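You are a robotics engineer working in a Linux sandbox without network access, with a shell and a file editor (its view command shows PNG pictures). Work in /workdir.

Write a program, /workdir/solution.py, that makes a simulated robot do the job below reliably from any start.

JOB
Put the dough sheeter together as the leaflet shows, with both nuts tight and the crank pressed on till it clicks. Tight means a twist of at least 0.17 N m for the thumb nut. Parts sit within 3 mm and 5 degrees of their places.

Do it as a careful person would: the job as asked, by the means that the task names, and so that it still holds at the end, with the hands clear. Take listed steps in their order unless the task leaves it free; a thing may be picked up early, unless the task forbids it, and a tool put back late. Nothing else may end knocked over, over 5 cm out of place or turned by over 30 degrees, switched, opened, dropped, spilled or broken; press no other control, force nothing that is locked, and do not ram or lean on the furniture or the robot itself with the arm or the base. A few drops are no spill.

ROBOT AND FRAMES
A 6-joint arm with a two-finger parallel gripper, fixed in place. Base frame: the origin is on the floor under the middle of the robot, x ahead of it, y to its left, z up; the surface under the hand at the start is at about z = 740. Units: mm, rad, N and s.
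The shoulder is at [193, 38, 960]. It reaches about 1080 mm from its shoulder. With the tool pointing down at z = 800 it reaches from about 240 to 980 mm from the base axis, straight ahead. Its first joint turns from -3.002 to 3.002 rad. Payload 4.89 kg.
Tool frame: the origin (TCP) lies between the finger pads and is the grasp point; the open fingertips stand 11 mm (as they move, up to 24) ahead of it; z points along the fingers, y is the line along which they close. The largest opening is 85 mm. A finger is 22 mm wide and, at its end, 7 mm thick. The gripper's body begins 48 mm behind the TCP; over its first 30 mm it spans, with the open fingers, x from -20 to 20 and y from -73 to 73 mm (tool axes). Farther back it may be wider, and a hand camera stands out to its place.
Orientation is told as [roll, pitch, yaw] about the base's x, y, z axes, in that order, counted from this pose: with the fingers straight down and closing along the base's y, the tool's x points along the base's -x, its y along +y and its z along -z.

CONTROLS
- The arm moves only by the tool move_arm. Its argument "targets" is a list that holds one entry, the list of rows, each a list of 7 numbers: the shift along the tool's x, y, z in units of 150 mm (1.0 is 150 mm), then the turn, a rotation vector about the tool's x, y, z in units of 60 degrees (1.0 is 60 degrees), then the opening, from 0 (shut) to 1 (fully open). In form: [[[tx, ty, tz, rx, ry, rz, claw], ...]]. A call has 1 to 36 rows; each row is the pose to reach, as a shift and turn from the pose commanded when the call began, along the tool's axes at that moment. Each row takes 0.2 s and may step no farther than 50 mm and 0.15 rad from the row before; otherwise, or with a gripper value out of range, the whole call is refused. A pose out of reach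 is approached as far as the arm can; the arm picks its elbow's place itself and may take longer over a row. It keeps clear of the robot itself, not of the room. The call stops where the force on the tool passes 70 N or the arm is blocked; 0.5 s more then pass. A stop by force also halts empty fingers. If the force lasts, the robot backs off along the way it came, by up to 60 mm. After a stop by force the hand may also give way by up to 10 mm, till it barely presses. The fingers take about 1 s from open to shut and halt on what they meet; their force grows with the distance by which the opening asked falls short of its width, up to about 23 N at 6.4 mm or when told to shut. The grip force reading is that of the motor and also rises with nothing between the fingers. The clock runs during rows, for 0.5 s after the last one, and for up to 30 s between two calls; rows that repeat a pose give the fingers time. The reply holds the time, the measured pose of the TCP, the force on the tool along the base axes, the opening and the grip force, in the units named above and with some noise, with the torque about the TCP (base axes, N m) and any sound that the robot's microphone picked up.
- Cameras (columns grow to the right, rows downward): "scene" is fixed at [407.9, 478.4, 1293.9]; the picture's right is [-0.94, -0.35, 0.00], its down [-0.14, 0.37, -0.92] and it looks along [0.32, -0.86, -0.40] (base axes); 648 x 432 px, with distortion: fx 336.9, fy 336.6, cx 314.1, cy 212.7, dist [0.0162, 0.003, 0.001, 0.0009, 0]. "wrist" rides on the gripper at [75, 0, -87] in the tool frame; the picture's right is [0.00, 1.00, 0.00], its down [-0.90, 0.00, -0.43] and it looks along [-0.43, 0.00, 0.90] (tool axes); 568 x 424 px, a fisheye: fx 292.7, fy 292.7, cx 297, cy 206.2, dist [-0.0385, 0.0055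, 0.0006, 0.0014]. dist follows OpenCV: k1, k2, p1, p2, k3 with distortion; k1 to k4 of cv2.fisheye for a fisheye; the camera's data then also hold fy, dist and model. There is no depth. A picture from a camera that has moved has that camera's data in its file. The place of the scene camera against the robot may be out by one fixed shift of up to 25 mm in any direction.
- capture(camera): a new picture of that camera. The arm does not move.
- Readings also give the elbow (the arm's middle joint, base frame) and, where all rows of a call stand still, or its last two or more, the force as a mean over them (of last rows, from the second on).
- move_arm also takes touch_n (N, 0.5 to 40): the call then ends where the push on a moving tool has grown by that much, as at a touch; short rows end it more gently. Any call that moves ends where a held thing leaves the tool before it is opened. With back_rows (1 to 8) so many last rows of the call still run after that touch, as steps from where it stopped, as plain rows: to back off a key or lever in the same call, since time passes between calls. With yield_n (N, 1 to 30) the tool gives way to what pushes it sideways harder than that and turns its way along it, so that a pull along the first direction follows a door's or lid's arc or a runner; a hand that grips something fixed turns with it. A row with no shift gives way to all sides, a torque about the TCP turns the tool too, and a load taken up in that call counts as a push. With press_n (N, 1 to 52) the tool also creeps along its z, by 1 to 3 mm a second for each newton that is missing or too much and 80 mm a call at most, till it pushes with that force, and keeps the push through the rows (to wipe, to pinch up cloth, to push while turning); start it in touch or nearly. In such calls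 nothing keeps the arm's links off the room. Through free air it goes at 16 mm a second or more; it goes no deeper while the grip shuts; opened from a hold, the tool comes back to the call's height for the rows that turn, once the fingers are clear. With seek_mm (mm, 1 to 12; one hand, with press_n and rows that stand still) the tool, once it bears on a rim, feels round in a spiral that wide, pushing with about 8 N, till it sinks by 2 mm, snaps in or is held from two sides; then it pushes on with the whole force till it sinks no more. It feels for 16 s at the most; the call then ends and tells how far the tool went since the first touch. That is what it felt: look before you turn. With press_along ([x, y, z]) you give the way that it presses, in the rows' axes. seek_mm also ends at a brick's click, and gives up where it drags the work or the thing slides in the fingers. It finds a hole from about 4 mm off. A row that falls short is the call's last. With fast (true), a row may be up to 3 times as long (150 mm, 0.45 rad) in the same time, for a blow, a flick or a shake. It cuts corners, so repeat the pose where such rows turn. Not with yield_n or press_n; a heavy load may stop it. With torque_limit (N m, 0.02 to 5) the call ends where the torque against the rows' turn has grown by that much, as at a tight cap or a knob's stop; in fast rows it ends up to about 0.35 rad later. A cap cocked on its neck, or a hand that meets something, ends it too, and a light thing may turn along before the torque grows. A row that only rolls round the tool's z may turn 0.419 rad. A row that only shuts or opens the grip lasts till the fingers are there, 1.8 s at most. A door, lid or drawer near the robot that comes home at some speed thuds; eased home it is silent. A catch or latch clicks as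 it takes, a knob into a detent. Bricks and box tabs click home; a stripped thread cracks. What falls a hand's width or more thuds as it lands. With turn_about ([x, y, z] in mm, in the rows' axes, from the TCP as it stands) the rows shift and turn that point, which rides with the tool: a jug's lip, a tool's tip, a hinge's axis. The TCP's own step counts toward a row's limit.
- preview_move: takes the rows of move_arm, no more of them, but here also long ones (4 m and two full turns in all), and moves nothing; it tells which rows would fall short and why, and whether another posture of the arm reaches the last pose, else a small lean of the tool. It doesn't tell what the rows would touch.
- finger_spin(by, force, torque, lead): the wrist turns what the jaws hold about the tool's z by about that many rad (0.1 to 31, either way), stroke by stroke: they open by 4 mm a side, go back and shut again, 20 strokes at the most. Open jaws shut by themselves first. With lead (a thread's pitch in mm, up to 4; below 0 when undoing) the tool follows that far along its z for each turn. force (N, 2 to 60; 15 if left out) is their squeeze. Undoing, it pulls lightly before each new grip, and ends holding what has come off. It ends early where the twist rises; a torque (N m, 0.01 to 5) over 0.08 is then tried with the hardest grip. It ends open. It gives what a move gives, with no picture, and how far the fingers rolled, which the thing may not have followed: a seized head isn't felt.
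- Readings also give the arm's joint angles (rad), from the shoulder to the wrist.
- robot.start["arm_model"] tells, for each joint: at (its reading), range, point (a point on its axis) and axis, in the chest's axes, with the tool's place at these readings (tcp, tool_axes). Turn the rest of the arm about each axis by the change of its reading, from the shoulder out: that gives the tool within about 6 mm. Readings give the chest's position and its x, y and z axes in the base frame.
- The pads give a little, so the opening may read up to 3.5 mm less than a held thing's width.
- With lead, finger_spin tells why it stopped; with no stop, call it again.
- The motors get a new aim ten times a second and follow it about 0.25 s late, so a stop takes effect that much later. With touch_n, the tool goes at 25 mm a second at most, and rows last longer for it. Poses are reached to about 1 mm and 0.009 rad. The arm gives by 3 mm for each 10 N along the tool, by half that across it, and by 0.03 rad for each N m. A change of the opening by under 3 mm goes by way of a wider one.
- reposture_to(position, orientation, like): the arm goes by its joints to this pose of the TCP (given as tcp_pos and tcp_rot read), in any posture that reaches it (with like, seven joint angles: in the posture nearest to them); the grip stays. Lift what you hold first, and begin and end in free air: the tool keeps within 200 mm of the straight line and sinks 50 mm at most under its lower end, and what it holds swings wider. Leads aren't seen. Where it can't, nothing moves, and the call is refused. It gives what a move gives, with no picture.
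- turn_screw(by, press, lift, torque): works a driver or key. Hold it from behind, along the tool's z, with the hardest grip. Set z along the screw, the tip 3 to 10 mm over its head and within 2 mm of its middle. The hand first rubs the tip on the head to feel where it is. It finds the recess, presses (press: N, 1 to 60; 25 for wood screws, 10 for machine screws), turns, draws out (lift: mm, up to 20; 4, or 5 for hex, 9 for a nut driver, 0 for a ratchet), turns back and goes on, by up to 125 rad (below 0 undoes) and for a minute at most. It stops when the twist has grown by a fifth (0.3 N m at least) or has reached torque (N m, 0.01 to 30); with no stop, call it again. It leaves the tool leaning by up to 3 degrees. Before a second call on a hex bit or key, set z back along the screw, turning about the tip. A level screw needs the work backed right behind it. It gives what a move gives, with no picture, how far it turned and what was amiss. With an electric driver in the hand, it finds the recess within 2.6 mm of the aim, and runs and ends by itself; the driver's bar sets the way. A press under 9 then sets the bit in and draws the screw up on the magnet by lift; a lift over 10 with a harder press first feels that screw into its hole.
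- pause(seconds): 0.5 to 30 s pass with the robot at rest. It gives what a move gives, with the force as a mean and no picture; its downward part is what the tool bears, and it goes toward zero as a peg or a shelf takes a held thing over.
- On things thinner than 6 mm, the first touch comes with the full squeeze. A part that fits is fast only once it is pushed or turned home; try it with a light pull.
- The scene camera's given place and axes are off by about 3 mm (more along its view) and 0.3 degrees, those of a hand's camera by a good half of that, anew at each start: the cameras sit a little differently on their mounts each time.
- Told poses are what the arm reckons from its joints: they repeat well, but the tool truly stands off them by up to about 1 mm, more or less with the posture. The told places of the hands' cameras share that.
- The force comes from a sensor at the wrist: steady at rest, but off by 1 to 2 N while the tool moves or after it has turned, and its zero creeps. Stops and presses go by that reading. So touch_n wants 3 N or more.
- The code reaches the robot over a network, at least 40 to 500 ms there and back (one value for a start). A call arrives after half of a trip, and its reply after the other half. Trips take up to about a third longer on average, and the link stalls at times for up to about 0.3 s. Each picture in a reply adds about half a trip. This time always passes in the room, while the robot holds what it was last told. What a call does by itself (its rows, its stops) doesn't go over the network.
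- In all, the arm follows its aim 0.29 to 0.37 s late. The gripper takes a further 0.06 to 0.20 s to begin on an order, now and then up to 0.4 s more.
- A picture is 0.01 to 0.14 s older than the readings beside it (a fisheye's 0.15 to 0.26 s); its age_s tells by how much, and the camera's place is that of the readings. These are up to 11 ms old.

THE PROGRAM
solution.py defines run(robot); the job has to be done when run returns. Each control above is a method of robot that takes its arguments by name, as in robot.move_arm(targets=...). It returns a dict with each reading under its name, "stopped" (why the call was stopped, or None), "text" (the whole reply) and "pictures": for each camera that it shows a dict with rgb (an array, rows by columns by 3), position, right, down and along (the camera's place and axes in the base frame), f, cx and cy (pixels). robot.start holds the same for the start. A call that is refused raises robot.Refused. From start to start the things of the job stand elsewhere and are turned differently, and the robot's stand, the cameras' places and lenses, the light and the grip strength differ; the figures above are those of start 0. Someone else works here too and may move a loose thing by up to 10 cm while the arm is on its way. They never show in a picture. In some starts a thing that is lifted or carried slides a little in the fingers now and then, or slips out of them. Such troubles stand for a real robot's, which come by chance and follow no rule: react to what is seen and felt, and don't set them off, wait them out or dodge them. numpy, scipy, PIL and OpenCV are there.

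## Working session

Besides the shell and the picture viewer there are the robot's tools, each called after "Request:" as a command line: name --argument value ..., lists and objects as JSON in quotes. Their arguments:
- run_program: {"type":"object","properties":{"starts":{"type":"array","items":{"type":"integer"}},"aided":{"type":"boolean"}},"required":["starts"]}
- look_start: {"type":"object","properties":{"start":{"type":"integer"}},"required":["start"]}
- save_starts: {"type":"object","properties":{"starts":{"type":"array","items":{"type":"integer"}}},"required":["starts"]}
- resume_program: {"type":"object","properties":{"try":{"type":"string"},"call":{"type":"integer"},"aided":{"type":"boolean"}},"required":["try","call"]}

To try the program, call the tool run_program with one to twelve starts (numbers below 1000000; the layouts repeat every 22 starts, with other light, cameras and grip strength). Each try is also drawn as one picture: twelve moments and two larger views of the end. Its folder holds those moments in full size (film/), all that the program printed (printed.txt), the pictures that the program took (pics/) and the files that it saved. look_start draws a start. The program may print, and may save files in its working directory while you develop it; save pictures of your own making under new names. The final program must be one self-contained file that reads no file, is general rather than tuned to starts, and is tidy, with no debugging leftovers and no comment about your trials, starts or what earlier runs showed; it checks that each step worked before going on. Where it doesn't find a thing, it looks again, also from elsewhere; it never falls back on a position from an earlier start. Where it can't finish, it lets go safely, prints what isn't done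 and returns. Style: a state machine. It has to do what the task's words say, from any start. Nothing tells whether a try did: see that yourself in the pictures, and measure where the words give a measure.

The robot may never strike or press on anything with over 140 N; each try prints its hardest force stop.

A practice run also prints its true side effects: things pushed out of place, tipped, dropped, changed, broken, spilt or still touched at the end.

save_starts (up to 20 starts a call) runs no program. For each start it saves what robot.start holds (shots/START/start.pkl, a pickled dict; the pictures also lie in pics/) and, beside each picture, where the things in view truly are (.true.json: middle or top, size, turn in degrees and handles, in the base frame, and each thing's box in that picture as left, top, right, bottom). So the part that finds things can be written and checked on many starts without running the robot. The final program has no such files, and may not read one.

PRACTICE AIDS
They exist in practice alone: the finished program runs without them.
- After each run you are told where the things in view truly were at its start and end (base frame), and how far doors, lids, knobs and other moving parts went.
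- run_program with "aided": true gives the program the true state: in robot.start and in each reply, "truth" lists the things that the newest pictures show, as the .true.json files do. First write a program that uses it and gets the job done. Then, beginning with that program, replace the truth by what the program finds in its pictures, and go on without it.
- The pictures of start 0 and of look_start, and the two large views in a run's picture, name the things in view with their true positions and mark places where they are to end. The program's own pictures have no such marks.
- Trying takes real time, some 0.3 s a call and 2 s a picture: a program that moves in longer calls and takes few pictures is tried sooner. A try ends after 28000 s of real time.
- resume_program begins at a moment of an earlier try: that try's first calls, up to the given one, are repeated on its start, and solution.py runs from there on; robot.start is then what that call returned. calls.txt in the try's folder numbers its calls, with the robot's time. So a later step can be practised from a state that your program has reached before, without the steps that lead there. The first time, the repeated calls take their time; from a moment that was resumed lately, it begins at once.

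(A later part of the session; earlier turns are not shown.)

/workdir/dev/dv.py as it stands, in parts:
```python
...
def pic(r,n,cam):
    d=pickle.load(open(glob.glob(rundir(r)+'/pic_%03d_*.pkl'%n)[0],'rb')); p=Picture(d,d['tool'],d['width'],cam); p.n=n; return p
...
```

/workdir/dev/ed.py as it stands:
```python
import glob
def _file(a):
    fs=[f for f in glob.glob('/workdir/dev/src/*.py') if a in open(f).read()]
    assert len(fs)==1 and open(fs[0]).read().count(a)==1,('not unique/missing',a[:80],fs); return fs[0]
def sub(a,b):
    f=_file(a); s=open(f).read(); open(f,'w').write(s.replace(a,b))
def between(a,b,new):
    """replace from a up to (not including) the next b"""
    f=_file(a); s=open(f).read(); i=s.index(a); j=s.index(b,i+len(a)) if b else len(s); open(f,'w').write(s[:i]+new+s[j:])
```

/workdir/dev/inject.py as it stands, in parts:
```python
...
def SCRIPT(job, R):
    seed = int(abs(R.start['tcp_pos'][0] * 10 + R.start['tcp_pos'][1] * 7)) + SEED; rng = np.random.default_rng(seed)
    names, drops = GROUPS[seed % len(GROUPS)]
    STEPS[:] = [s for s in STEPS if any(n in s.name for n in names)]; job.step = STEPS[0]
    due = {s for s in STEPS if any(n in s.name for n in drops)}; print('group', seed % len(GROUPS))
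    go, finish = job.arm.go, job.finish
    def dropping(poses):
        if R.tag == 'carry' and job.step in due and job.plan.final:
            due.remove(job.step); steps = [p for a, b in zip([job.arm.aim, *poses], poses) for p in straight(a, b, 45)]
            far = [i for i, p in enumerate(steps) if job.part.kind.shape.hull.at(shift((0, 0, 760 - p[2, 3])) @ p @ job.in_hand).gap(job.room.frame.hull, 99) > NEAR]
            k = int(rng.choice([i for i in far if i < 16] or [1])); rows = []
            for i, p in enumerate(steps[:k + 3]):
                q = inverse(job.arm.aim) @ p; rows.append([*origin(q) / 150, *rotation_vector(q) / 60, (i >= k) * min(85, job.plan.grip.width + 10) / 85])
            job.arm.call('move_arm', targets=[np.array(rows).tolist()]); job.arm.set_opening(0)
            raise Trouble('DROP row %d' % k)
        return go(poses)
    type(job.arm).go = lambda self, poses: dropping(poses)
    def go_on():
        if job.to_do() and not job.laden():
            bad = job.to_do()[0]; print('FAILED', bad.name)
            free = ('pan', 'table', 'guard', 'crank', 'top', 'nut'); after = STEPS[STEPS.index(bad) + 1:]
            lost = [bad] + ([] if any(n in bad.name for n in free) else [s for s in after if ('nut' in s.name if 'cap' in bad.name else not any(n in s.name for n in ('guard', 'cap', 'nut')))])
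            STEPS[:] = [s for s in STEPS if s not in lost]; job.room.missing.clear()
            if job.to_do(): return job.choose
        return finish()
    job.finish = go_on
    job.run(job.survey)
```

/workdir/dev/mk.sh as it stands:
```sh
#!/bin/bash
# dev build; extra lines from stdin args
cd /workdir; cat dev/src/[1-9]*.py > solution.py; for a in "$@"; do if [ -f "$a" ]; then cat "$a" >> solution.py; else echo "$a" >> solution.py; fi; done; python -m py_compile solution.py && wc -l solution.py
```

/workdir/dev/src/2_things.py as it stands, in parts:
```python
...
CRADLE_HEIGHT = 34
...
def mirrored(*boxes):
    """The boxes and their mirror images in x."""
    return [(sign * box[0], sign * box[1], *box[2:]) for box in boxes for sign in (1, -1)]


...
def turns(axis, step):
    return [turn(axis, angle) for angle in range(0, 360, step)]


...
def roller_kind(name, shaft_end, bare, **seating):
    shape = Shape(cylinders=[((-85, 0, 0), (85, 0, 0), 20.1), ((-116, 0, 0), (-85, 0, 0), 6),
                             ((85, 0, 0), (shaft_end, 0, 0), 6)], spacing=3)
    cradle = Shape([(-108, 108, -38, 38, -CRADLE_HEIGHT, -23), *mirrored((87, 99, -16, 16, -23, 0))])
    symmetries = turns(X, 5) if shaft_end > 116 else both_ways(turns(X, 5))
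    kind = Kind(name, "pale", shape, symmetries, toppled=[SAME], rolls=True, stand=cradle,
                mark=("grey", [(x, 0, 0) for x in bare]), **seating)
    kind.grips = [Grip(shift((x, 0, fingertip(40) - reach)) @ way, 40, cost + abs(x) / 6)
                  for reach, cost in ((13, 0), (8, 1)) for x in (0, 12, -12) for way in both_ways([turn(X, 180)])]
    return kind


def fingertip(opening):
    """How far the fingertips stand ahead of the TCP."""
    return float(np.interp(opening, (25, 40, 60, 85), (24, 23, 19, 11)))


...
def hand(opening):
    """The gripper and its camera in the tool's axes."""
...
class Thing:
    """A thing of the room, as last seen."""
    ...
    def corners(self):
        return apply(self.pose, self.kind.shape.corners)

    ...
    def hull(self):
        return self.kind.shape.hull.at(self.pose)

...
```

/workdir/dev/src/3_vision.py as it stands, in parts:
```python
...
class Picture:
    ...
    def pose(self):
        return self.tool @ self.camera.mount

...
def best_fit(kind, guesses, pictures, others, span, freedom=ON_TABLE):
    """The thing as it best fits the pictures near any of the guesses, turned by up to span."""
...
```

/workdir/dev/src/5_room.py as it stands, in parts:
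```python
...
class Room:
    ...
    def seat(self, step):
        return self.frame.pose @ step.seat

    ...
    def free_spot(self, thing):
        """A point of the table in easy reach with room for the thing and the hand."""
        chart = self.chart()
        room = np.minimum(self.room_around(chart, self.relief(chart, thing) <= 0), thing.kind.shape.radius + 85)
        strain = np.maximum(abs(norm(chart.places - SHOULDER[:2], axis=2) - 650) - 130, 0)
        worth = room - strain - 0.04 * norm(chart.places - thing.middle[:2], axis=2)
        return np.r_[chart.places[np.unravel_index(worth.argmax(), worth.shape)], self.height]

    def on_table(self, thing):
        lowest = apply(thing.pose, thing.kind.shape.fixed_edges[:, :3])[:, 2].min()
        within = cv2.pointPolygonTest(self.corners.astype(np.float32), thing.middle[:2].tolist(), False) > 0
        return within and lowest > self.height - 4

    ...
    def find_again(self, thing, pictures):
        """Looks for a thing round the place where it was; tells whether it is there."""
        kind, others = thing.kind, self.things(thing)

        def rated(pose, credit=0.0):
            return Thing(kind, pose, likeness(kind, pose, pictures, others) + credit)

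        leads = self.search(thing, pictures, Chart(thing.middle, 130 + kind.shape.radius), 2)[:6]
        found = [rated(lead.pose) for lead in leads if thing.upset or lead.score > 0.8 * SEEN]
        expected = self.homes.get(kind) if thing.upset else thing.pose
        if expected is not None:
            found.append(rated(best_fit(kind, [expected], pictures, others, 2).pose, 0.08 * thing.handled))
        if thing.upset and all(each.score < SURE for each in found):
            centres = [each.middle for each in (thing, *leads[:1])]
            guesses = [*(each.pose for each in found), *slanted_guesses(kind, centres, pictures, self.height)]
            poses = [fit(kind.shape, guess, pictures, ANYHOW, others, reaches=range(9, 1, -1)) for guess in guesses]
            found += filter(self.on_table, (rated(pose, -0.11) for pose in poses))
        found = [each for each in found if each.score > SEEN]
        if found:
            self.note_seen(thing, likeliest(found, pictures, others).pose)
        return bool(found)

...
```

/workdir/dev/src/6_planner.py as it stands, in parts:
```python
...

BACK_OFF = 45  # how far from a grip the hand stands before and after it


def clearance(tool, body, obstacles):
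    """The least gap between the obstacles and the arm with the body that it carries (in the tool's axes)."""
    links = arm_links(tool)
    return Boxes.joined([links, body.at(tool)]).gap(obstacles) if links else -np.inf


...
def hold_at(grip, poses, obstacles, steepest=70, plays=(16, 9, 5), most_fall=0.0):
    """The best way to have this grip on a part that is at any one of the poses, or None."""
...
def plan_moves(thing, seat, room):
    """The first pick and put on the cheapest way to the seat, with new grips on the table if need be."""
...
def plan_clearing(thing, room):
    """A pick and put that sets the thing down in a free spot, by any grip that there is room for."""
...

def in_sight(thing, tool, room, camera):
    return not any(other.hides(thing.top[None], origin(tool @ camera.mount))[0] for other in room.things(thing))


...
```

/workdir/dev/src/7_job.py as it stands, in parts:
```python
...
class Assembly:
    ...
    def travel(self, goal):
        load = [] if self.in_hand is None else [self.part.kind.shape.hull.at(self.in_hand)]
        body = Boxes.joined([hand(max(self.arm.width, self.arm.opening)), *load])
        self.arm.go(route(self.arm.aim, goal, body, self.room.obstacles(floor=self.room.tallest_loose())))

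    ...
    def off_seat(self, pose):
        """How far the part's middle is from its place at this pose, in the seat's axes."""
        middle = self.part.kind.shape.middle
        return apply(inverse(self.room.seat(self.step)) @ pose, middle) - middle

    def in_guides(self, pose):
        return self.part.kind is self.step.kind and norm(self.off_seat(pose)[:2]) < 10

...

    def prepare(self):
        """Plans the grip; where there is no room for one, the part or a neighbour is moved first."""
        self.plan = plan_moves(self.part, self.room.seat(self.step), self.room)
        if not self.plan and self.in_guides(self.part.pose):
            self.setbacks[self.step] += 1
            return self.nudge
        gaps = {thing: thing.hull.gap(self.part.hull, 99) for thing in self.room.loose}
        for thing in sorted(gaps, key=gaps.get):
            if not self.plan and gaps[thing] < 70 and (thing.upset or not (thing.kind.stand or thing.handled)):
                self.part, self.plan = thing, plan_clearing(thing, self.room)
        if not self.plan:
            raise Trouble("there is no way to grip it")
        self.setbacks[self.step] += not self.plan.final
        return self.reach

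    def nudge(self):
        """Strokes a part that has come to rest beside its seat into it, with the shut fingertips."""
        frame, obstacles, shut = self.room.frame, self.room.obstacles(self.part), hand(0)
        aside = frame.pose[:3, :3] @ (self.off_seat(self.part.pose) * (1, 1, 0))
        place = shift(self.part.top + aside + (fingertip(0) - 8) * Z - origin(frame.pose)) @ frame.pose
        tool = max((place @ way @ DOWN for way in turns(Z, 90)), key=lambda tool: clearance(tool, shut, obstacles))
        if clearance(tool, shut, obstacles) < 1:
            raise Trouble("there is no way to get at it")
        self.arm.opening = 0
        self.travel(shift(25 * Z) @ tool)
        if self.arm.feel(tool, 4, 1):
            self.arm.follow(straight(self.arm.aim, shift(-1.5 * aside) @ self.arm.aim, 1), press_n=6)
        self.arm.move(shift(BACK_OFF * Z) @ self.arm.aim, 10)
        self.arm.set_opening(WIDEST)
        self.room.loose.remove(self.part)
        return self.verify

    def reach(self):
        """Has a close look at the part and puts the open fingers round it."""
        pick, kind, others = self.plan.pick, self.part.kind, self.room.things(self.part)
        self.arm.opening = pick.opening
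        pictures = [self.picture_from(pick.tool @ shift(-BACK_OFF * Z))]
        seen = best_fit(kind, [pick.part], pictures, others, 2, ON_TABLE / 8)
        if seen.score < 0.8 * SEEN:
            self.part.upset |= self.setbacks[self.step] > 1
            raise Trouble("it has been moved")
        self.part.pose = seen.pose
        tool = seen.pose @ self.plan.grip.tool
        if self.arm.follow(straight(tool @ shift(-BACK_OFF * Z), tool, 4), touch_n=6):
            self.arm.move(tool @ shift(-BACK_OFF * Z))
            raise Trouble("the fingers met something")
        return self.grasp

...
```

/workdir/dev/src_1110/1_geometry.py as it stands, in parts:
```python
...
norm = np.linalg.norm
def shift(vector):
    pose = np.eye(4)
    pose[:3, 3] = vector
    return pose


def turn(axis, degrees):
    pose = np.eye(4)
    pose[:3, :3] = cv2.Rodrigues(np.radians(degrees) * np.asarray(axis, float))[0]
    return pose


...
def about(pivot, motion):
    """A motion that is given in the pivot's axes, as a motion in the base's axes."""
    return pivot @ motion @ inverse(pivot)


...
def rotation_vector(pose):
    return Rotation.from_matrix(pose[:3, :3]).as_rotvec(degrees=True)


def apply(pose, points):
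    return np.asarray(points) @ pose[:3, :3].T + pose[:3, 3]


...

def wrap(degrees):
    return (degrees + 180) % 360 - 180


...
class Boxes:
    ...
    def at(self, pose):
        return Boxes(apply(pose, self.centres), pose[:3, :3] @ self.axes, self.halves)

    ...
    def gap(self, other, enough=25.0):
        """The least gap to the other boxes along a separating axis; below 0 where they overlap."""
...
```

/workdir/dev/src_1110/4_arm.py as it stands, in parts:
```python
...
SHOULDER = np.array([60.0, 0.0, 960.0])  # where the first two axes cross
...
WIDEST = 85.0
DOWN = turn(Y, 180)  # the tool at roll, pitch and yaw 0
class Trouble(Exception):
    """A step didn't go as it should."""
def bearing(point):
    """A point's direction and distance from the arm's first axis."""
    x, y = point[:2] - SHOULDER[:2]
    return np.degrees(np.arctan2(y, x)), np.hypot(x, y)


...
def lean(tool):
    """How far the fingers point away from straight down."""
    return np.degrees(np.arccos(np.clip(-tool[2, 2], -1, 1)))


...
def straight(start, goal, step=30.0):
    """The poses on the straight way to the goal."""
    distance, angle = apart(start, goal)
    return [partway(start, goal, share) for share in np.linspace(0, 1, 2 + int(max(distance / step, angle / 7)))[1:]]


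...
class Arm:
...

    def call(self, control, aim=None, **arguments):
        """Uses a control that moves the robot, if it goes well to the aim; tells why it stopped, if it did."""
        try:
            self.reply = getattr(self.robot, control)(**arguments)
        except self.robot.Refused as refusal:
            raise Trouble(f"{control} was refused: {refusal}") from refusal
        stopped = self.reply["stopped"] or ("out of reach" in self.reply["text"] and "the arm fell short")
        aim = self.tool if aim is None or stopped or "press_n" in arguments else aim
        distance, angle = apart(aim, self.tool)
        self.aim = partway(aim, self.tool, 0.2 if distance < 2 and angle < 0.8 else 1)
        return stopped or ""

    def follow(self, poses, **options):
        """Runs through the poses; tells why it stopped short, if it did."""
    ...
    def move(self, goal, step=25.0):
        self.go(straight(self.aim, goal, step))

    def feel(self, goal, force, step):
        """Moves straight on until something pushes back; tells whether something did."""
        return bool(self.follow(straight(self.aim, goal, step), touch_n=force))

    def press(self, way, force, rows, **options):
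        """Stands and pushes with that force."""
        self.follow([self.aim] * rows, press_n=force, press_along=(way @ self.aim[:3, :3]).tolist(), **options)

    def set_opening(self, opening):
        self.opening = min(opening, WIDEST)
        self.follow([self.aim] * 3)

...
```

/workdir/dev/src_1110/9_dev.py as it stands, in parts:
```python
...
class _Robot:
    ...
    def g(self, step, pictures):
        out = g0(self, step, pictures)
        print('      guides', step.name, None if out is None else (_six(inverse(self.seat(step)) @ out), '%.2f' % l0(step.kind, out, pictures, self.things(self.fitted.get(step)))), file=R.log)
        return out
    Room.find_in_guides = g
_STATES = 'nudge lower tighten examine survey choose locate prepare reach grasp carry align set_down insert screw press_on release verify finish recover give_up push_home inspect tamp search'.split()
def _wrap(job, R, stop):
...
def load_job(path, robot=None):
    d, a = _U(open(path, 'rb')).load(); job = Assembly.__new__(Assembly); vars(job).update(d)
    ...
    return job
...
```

View /workdir/v/m.png

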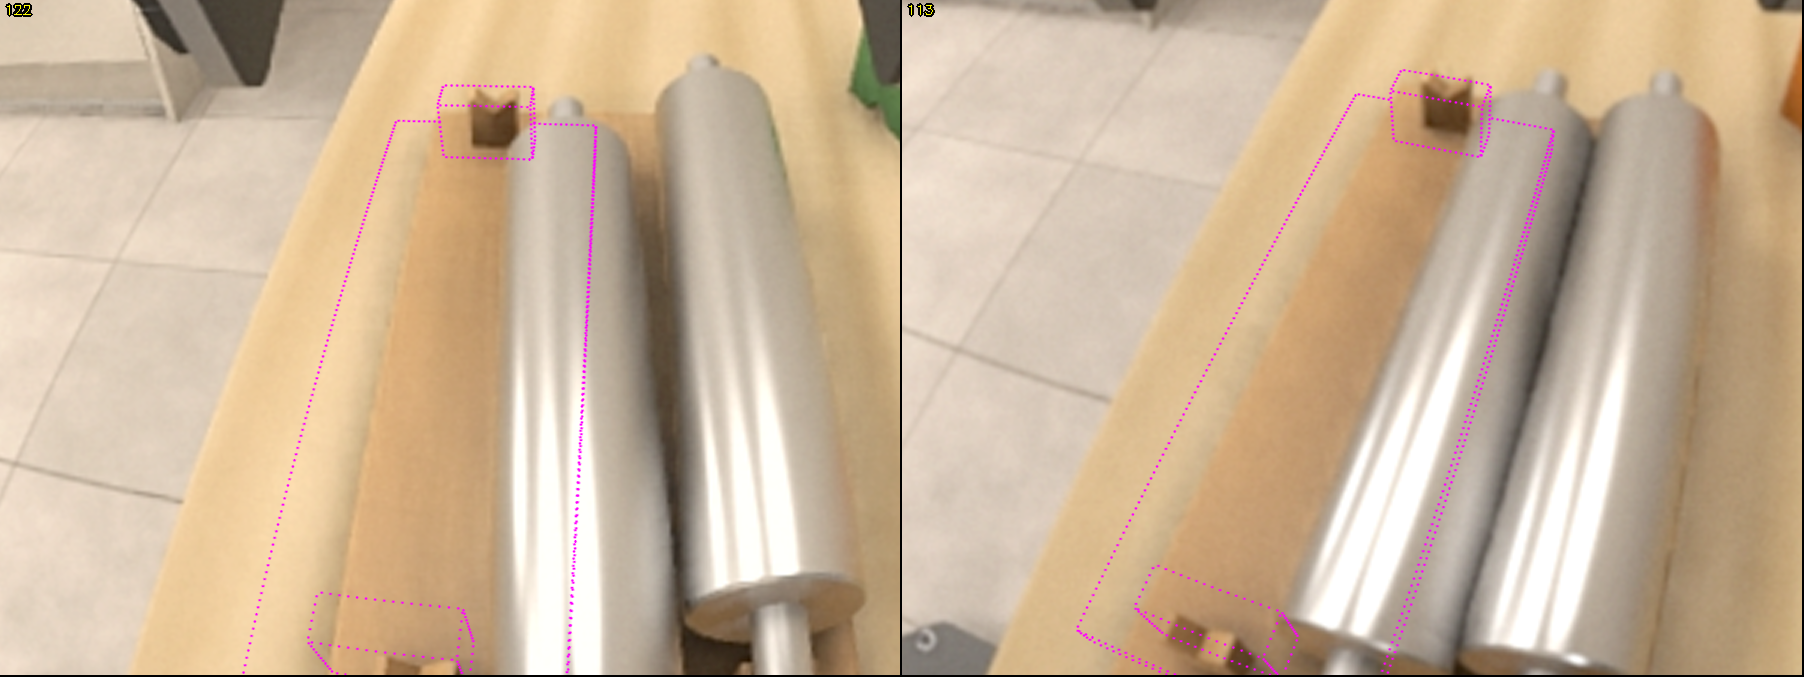

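```bash
cd /workdir/dev; export OMP_NUM_THREADS=1; cp -r src src_1400; cat > e1.py <<'E'
from ed import *
sub('''(-108, 108, -38, 38, -CRADLE_HEIGHT, -23), *mirrored((87, 99, -16, 16, -23, 0))''','''(-114, 114, -38, 38, -CRADLE_HEIGHT, -24), *mirrored((94, 106, -9, 9, -24, 0))''')
between('''        expected = self.homes.get(kind) if thing.upset else thing.pose
''','''        if thing.upset and all(''','''        expected = [(thing.pose, -0.05 if thing.upset else 0.08 * thing.handled)]
        if thing.upset and kind in self.homes:
            expected.append((self.homes[kind], 0.08 * thing.handled))
        found += [rated(best_fit(kind, [pose], pictures, others, 2).pose, credit) for pose, credit in expected]
''')
sub('''def in_sight(thing, tool''','''def plan_stroke(thing, room):
    """A free way along the table that gives the fingers room round the thing, or leads toward such room; or None."""
    kind, obstacles, spot = thing.kind, room.obstacles(thing), room.free_spot(thing)

    def overlap(way):
        return max(0, -thing.hull.at(shift(way + 4 * Z)).gap(obstacles))

    def gives_room(way):
        poses = [shift(way) @ thing.pose @ turned for turned in kind.alike]
        return any(hold_at(grip, poses, obstacles, plays=(5,)) for grip in kind.grips)

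    ways = [apply(heading, length * X) for length in (10, 20, 40) for heading in turns(Z, 30)]
    ways = [way for way in ways if max(overlap(way / 2), overlap(way)) < overlap(0) + 1
            and room.on_table(Thing(kind, shift(2 * way + 4 * Z) @ thing.pose))]
    toward_room = min(ways, key=lambda way: norm(thing.middle + way - spot), default=None)
    return next(filter(gives_room, ways), toward_room)


def in_sight(thing, tool''')
between('''    def prepare(self):''','''    def reach(self):''','''    def prepare(self):
        """Plans the grip and the way to the seat."""
        self.plan = plan_moves(self.part, self.room.seat(self.step), self.room)
        self.setbacks[self.step] += not (self.plan and self.plan.final)
        if self.plan:
            return self.reach
        return self.nudge if self.in_guides(self.part.pose) else self.make_room

    def make_room(self):
        """Plans to move the part or a neighbour to a free spot."""
        gaps = {thing: thing.hull.gap(self.part.hull, 99) for thing in self.room.loose}
        for thing in sorted(gaps, key=gaps.get):
            if gaps[thing] < 70 and (thing.upset or not (thing.kind.stand or thing.handled)):
                self.plan = plan_clearing(thing, self.room)
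                if self.plan:
                    self.part = thing
                    return self.reach
        return self.nudge

    def nudge(self):
        """Strokes a part that can't be gripped with the shut fingertips: into its seat, or to where there is room."""
        part, room, beside_seat = self.part, self.room, self.in_guides(self.part.pose)
        way = -room.frame.pose[:3, :2] @ self.off_seat(part.pose)[:2] if beside_seat else plan_stroke(part, room)
        tool = None if way is None else fingertips_on(part, way, room)
        if tool is None:
            raise Trouble("there is no way to get at it")
        self.arm.opening = 0
        self.travel(shift(20 * Z) @ tool)
        if self.arm.feel(shift(-np.ptp(part.corners[:, 2]) * Z) @ tool, 4, 1):
            stroke = shift(way * (1 + RUN_UP / norm(way)))
            self.arm.follow(straight(self.arm.aim, stroke @ self.arm.aim, 1.5), press_n=6,
                            press_along=self.arm.in_tool_axes(-Z))
        self.arm.move(shift(BACK_OFF * Z) @ self.arm.aim, 10)
        self.arm.set_opening(WIDEST)
        if beside_seat:
            room.loose.remove(part)
            return self.verify
        part.pose, part.upset = shift(way) @ part.pose, True
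        return self.choose

''')
sub('''def in_sight(thing, tool''','''def fingertips_on(thing, way, room):
    """A free pose with the shut fingertips on the thing, for a stroke along the way; or None."""
    heading, outward = turn(Z, np.degrees(np.arctan2(way[1], way[0]))), turn(Z, bearing(thing.middle)[0])
    spot, obstacles = shift(thing.top - apply(heading, RUN_UP * X)), room.obstacles(thing)
    tools = [spot @ about(outward, turn(Y, -slant)) @ heading @ turn(Z, angle) @ DOWN @ shift(-fingertip(0) * Z)
             for slant in (0, 15, 30) for angle in (0, 180, 90, 270)]
    return next((tool for lift in (-8, 6) for tool in tools if clearance(shift(lift * Z) @ tool, hand(0), obstacles) > 1),
                None)


def in_sight(thing, tool''')
sub('''BACK_OFF = 45  # how far from a grip the hand stands before and after it
''','''BACK_OFF = 45  # how far from a grip the hand stands before and after it
RUN_UP = 6  # how far behind a thing's middle a stroke begins
''')
sub('''press_n=force, press_along=(way @ self.aim[:3, :3]).tolist(), **options)
''','''press_n=force, press_along=self.in_tool_axes(way), **options)
''')
sub('''    def call(self, control, aim=None''','''    def in_tool_axes(self, way):
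        return (way @ self.aim[:3, :3]).tolist()

    def call(self, control, aim=None''')
sub("_STATES = 'nudge","_STATES = 'make_room nudge")
E
python e1.py; cat > t37.py <<'E'
from dv import *
for r,n in (('027_start30',122),('027_start29',113),('027_start24',121)):
    j=load_job(glob.glob(f'../runs/{r}/state_{n}_prepare.pkl')[0]); t=j.part; k=t.kind; t0=time.time()
    print(r, 'moves',plan_moves(t,j.room.seat(j.step),j.room) is not None,'clear', plan_clearing(t,j.room) is not None)
    w=plan_stroke(t,j.room); print(w, None if w is None else j.room.homes[k][:3,:3].T@w, time.time()-t0)
    if w is not None:
        T=fingertips_on(t,w,j.room); print(None if T is None else (lean(T), T[:3,0]@w/norm(w)))
j=load_job(glob.glob(f'../runs/027_start28/state_218_examine.pkl')[0]); t=j.part
print(j.room.find_again(t,[pic('027_start28',n,j.arm.camera) for n in (220,222,224)]),t.middle,rotation_vector(t.pose))
E
python t37.py
```

```text
027_start30 moves False clear False
[-5.    8.66  0.  ] [-2.88 -9.58  0.  ] 6.897937297821045
(np.float64(0.0), np.float64(-1.0))
027_start29 moves False clear False
[ 0. 20.  0.] [-13.28 -14.96   0.  ] 7.63847279548645
(np.float64(14.999999999999996), np.float64(-0.9969348996755543))
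027_start24 moves False clear False
[20.   34.64  0.  ] [39.26  7.65  0.  ] 1.204127550125122
(np.float64(14.999999999999996), np.float64(-0.9854665183872389))
True [ 795.85 -263.6   773.51] [  -0.     -0.   -177.89]
```

```bash
cd /workdir/dev; export OMP_NUM_THREADS=1; cat > e1.py <<'E'
from ed import *
sub('''    ways = [apply(heading, length * X) for length in (10, 20, 40) for heading in turns(Z, 30)]
''','''    ways = [apply(heading_of(thing.pose[:3, 0]) @ turn(Z, angle), length * X)
            for length in (10, 20, 40) for angle in (90, -90, 0, 180, 45, -45, 135, -135)]
''')
between('''def fingertips_on(''','''def in_sight(''','''def fingertips_on(thing, way, room):
    """A free pose with the shut fingertips on the thing, for a stroke along the way; or None."""
    spot, obstacles = shift(thing.top - RUN_UP * way / norm(way)), room.obstacles(thing)
    for slant, depth, angle in itertools.product((0, 15, 30), (8, -6), (0, 180, 90, 270)):
        outward = about(heading_of(thing.middle - SHOULDER), turn(Y, -slant))
        tool = spot @ outward @ heading_of(way) @ turn(Z, angle) @ DOWN @ shift(-fingertip(0) * Z)
        if clearance(shift(-depth * Z) @ tool, hand(0), obstacles) > 1:
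            return tool
    return None


''')
sub('''def wrap(degrees):''','''def heading_of(vector):
    """The turn about z that takes x toward the vector."""
    return turn(Z, np.degrees(np.arctan2(vector[1], vector[0])))


def wrap(degrees):''')
E
python e1.py; python t37.py; cat > t38.py <<'E'
from dv import *
j=load_job(glob.glob(f'../runs/027_start24/state_121_prepare.pkl')[0]); t=j.part; k=t.kind; print(t.pose, bearing(t.middle))
for extra in ([],[(X,50,(0,0,47),3,3)],[(X,50,(0,0,49),1,3)],[(Z,52,(0,0,26),3,3)],[(Z,30,(36,0,15),3,3)],[(Y,4,(0,0,7),5,3)]):
    k.spare_pinches=extra; vars(k).pop('grips',None)
    P=[(g,hold_at(g,[t.pose@w for w in k.alike],j.room.obstacles(t))) for g in k.grips]
    print(extra,[(g.width,round(lean(h.tool))) for g,h in P if h], plan_moves(t,j.room.seat(j.step),j.room) is not None, plan_clearing(t,j.room) is not None)
E
python t38.py
```

```text
027_start30 moves False clear False
[-7.77  6.3   0.  ] [ 0.74 -9.97  0.  ] 6.316390752792358
(np.float64(8.537736462515939e-07), np.float64(1.0))
027_start29 moves False clear False
[-13.23  15.     0.  ] [ -0.06 -20.     0.  ] 7.025521993637085
(np.float64(8.537736462515939e-07), np.float64(-1.0))
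027_start24 moves False clear False
[26.33 30.11  0.  ] [40.   -0.09  0.  ] 0.9909834861755371
(np.float64(14.999999999999996), np.float64(-0.9916804029720968))
True [ 795.85 -263.6   773.51] [  -0.     -0.   -177.89]
[[   0.66    0.35    0.67  365.56]
 [   0.75   -0.3    -0.58 -910.7 ]
 [   0.      0.89   -0.46  768.65]
 [   0.      0.      0.      1.  ]] (np.float64(-70.77488307901002), np.float64(980.5031647644363))
[] [] False False
[(array([1., 0., 0.]), 50, (0, 0, 47), 3, 3)] [] False False
[(array([1., 0., 0.]), 50, (0, 0, 49), 1, 3)] [] False False
[(array([0., 0., 1.]), 52, (0, 0, 26), 3, 3)] [] False False
[(array([0., 0., 1.]), 30, (36, 0, 15), 3, 3)] [] False False
[(array([0., 1., 0.]), 4, (0, 0, 7), 5, 3)] [] False False
```

```bash
cd /workdir/dev; cat multi.py
```

```text
_run = run
def run(robot):
    import glob
    fs = [glob.glob('/workdir/runs/%s/state_%03d_%s.pkl' % c)[0] for c in CASES]
    _G['RESUME'] = min(fs, key=lambda f: norm(origin(load_job(f).arm.aim) - robot.start['tcp_pos'])); print(RESUME)
    _run(robot)
def SCRIPT(job, R):
    STEPS[:] = [job.step]; job.setbacks.clear(); job.room.missing[:] = [t for t in job.room.missing if t.kind is job.step.kind]
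    job.run(getattr(job, RESUME[:-4].split('_')[-1]))
```

```bash
cd /workdir/runs; for f in 0*/log.txt; do awk -v f=${f%/*} '/^[A-Z_]+ \[/{st=$0; sub(/ call.*/,"",st)} /^GRASP/{getline; g=$2} /#.*held thing left/{s=$0; sub(/ F\[.*row/," row",s); sub(/: the held thing left the tool/,"",s); print f, st, g, s}' $f; done | cut -c1-150
```

```text
018_start35 CARRY [right bed block] t273     #103 t279 move_a28  p[-264.5   74.3  235.9] row 15 heard: thud
018_start35 CARRY [left thumb nut] t661     #259 t665 move_a16  p[  18.4 -132.9  188.7] row 8 
018_start35 CARRY [crank] t1098     #313 t1102 move_a31  p[376.6 -93.2 138.6] row 9 
018_start38 CARRY [right gap block] t469     #162 t472 move_a21  p[-377.3  240.5   66.2] row 1 
018_start38 CARRY [left top block] t648     #228 t653 move_a23  p[-163.6 -109.1  127.1] row 10 heard: thud
018_start38 CARRY [left top block] t697     #242 t702 move_a23  p[-229.   -95.7  127.7] row 12 heard: thud
018_start38 CARRY [crank] t1271     #348 t1276 move_a24  p[351.3 -75.9 139.7] row 9 heard: thud, thud
019_start45 CARRY [right top block] t635     #207 t641 move_a19  p[173.3 117.2 236.6] row 13 heard: thud
019_start45 CARRY [crank] t1274     #311 t1279 move_a26  p[453.7 -15.7 189.8] row 8 
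021_start47 CARRY [left bed block] t120     #40 t122 move_a10  p[-194.5   77.4   54.6] row 1 
021_start49 CARRY [right bed block] t189     #66 t193 move_a17  p[-508.3 -124.3  212.9] row 8 
021_start50 GRASP [left cap bar] t2006     #612 t2008 move_a5  p[313.4 -68.7  56.6] row 5 
021_start53 CARRY [left bed block] t207     #66 t210 move_a19  p[246.3 -70.7 150.9] row 7 
021_start53 CARRY [left cap bar] t752     #240 t755 move_a23  p[  -8.9 -167.4   53. ] row 1 
026_start57 CARRY [right top block] t538     #206 t541 move_a21  p[  99.9 -148.1   55.8] row 1 
026_start61 CARRY [feed table] t208     #71 t212 move_a28  p[-350.1  179.   265. ] row 10 heard: thud
026_start61 CARRY [crank] t1058     #296 t1062 move_a11  p[ 291.8 -110.3   55.6] row 11 
026_start63 CARRY [feed table] t224     #80 t230 move_a31  p[-189.4   89.   265.7] row 16 heard: thud
026_start64 CARRY [right top block] t624     #239 t628 move_a17  p[ 253.5 -144.3  205.6] row 7 
026_start64 CARRY [crank] t1147     #337 t1150 move_a23  p[457.2 -97.4  53. ] row 1 
027_start26 GRASP [right bed block] t218     #74 t220 move_a5  p[ 92.9 168.7  55.5] row 5 
```

```bash
cd /workdir/dev; export OMP_NUM_THREADS=1; sed -i 's/due = {s for s in STEPS if any(n in s.name for n in drops)}/due = [s for s in STEPS for n in drops if n in s.name]/; s/due.remove(job.step); steps/due.remove(job.step); job.setbacks[job.step] = 0; steps/' inject.py; ./mk.sh dev/inject.py "SEED=2; NEAR=-999; GROUPS=[(('bed','drive','guard'),('drive','drive','guard','guard')),(('pan','bed','drive'),('pan','pan','drive','drive'))]"; cd ..; python -c "import runpy; runpy.run_path('solution.py')"
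```

```text
1852 solution.py
```

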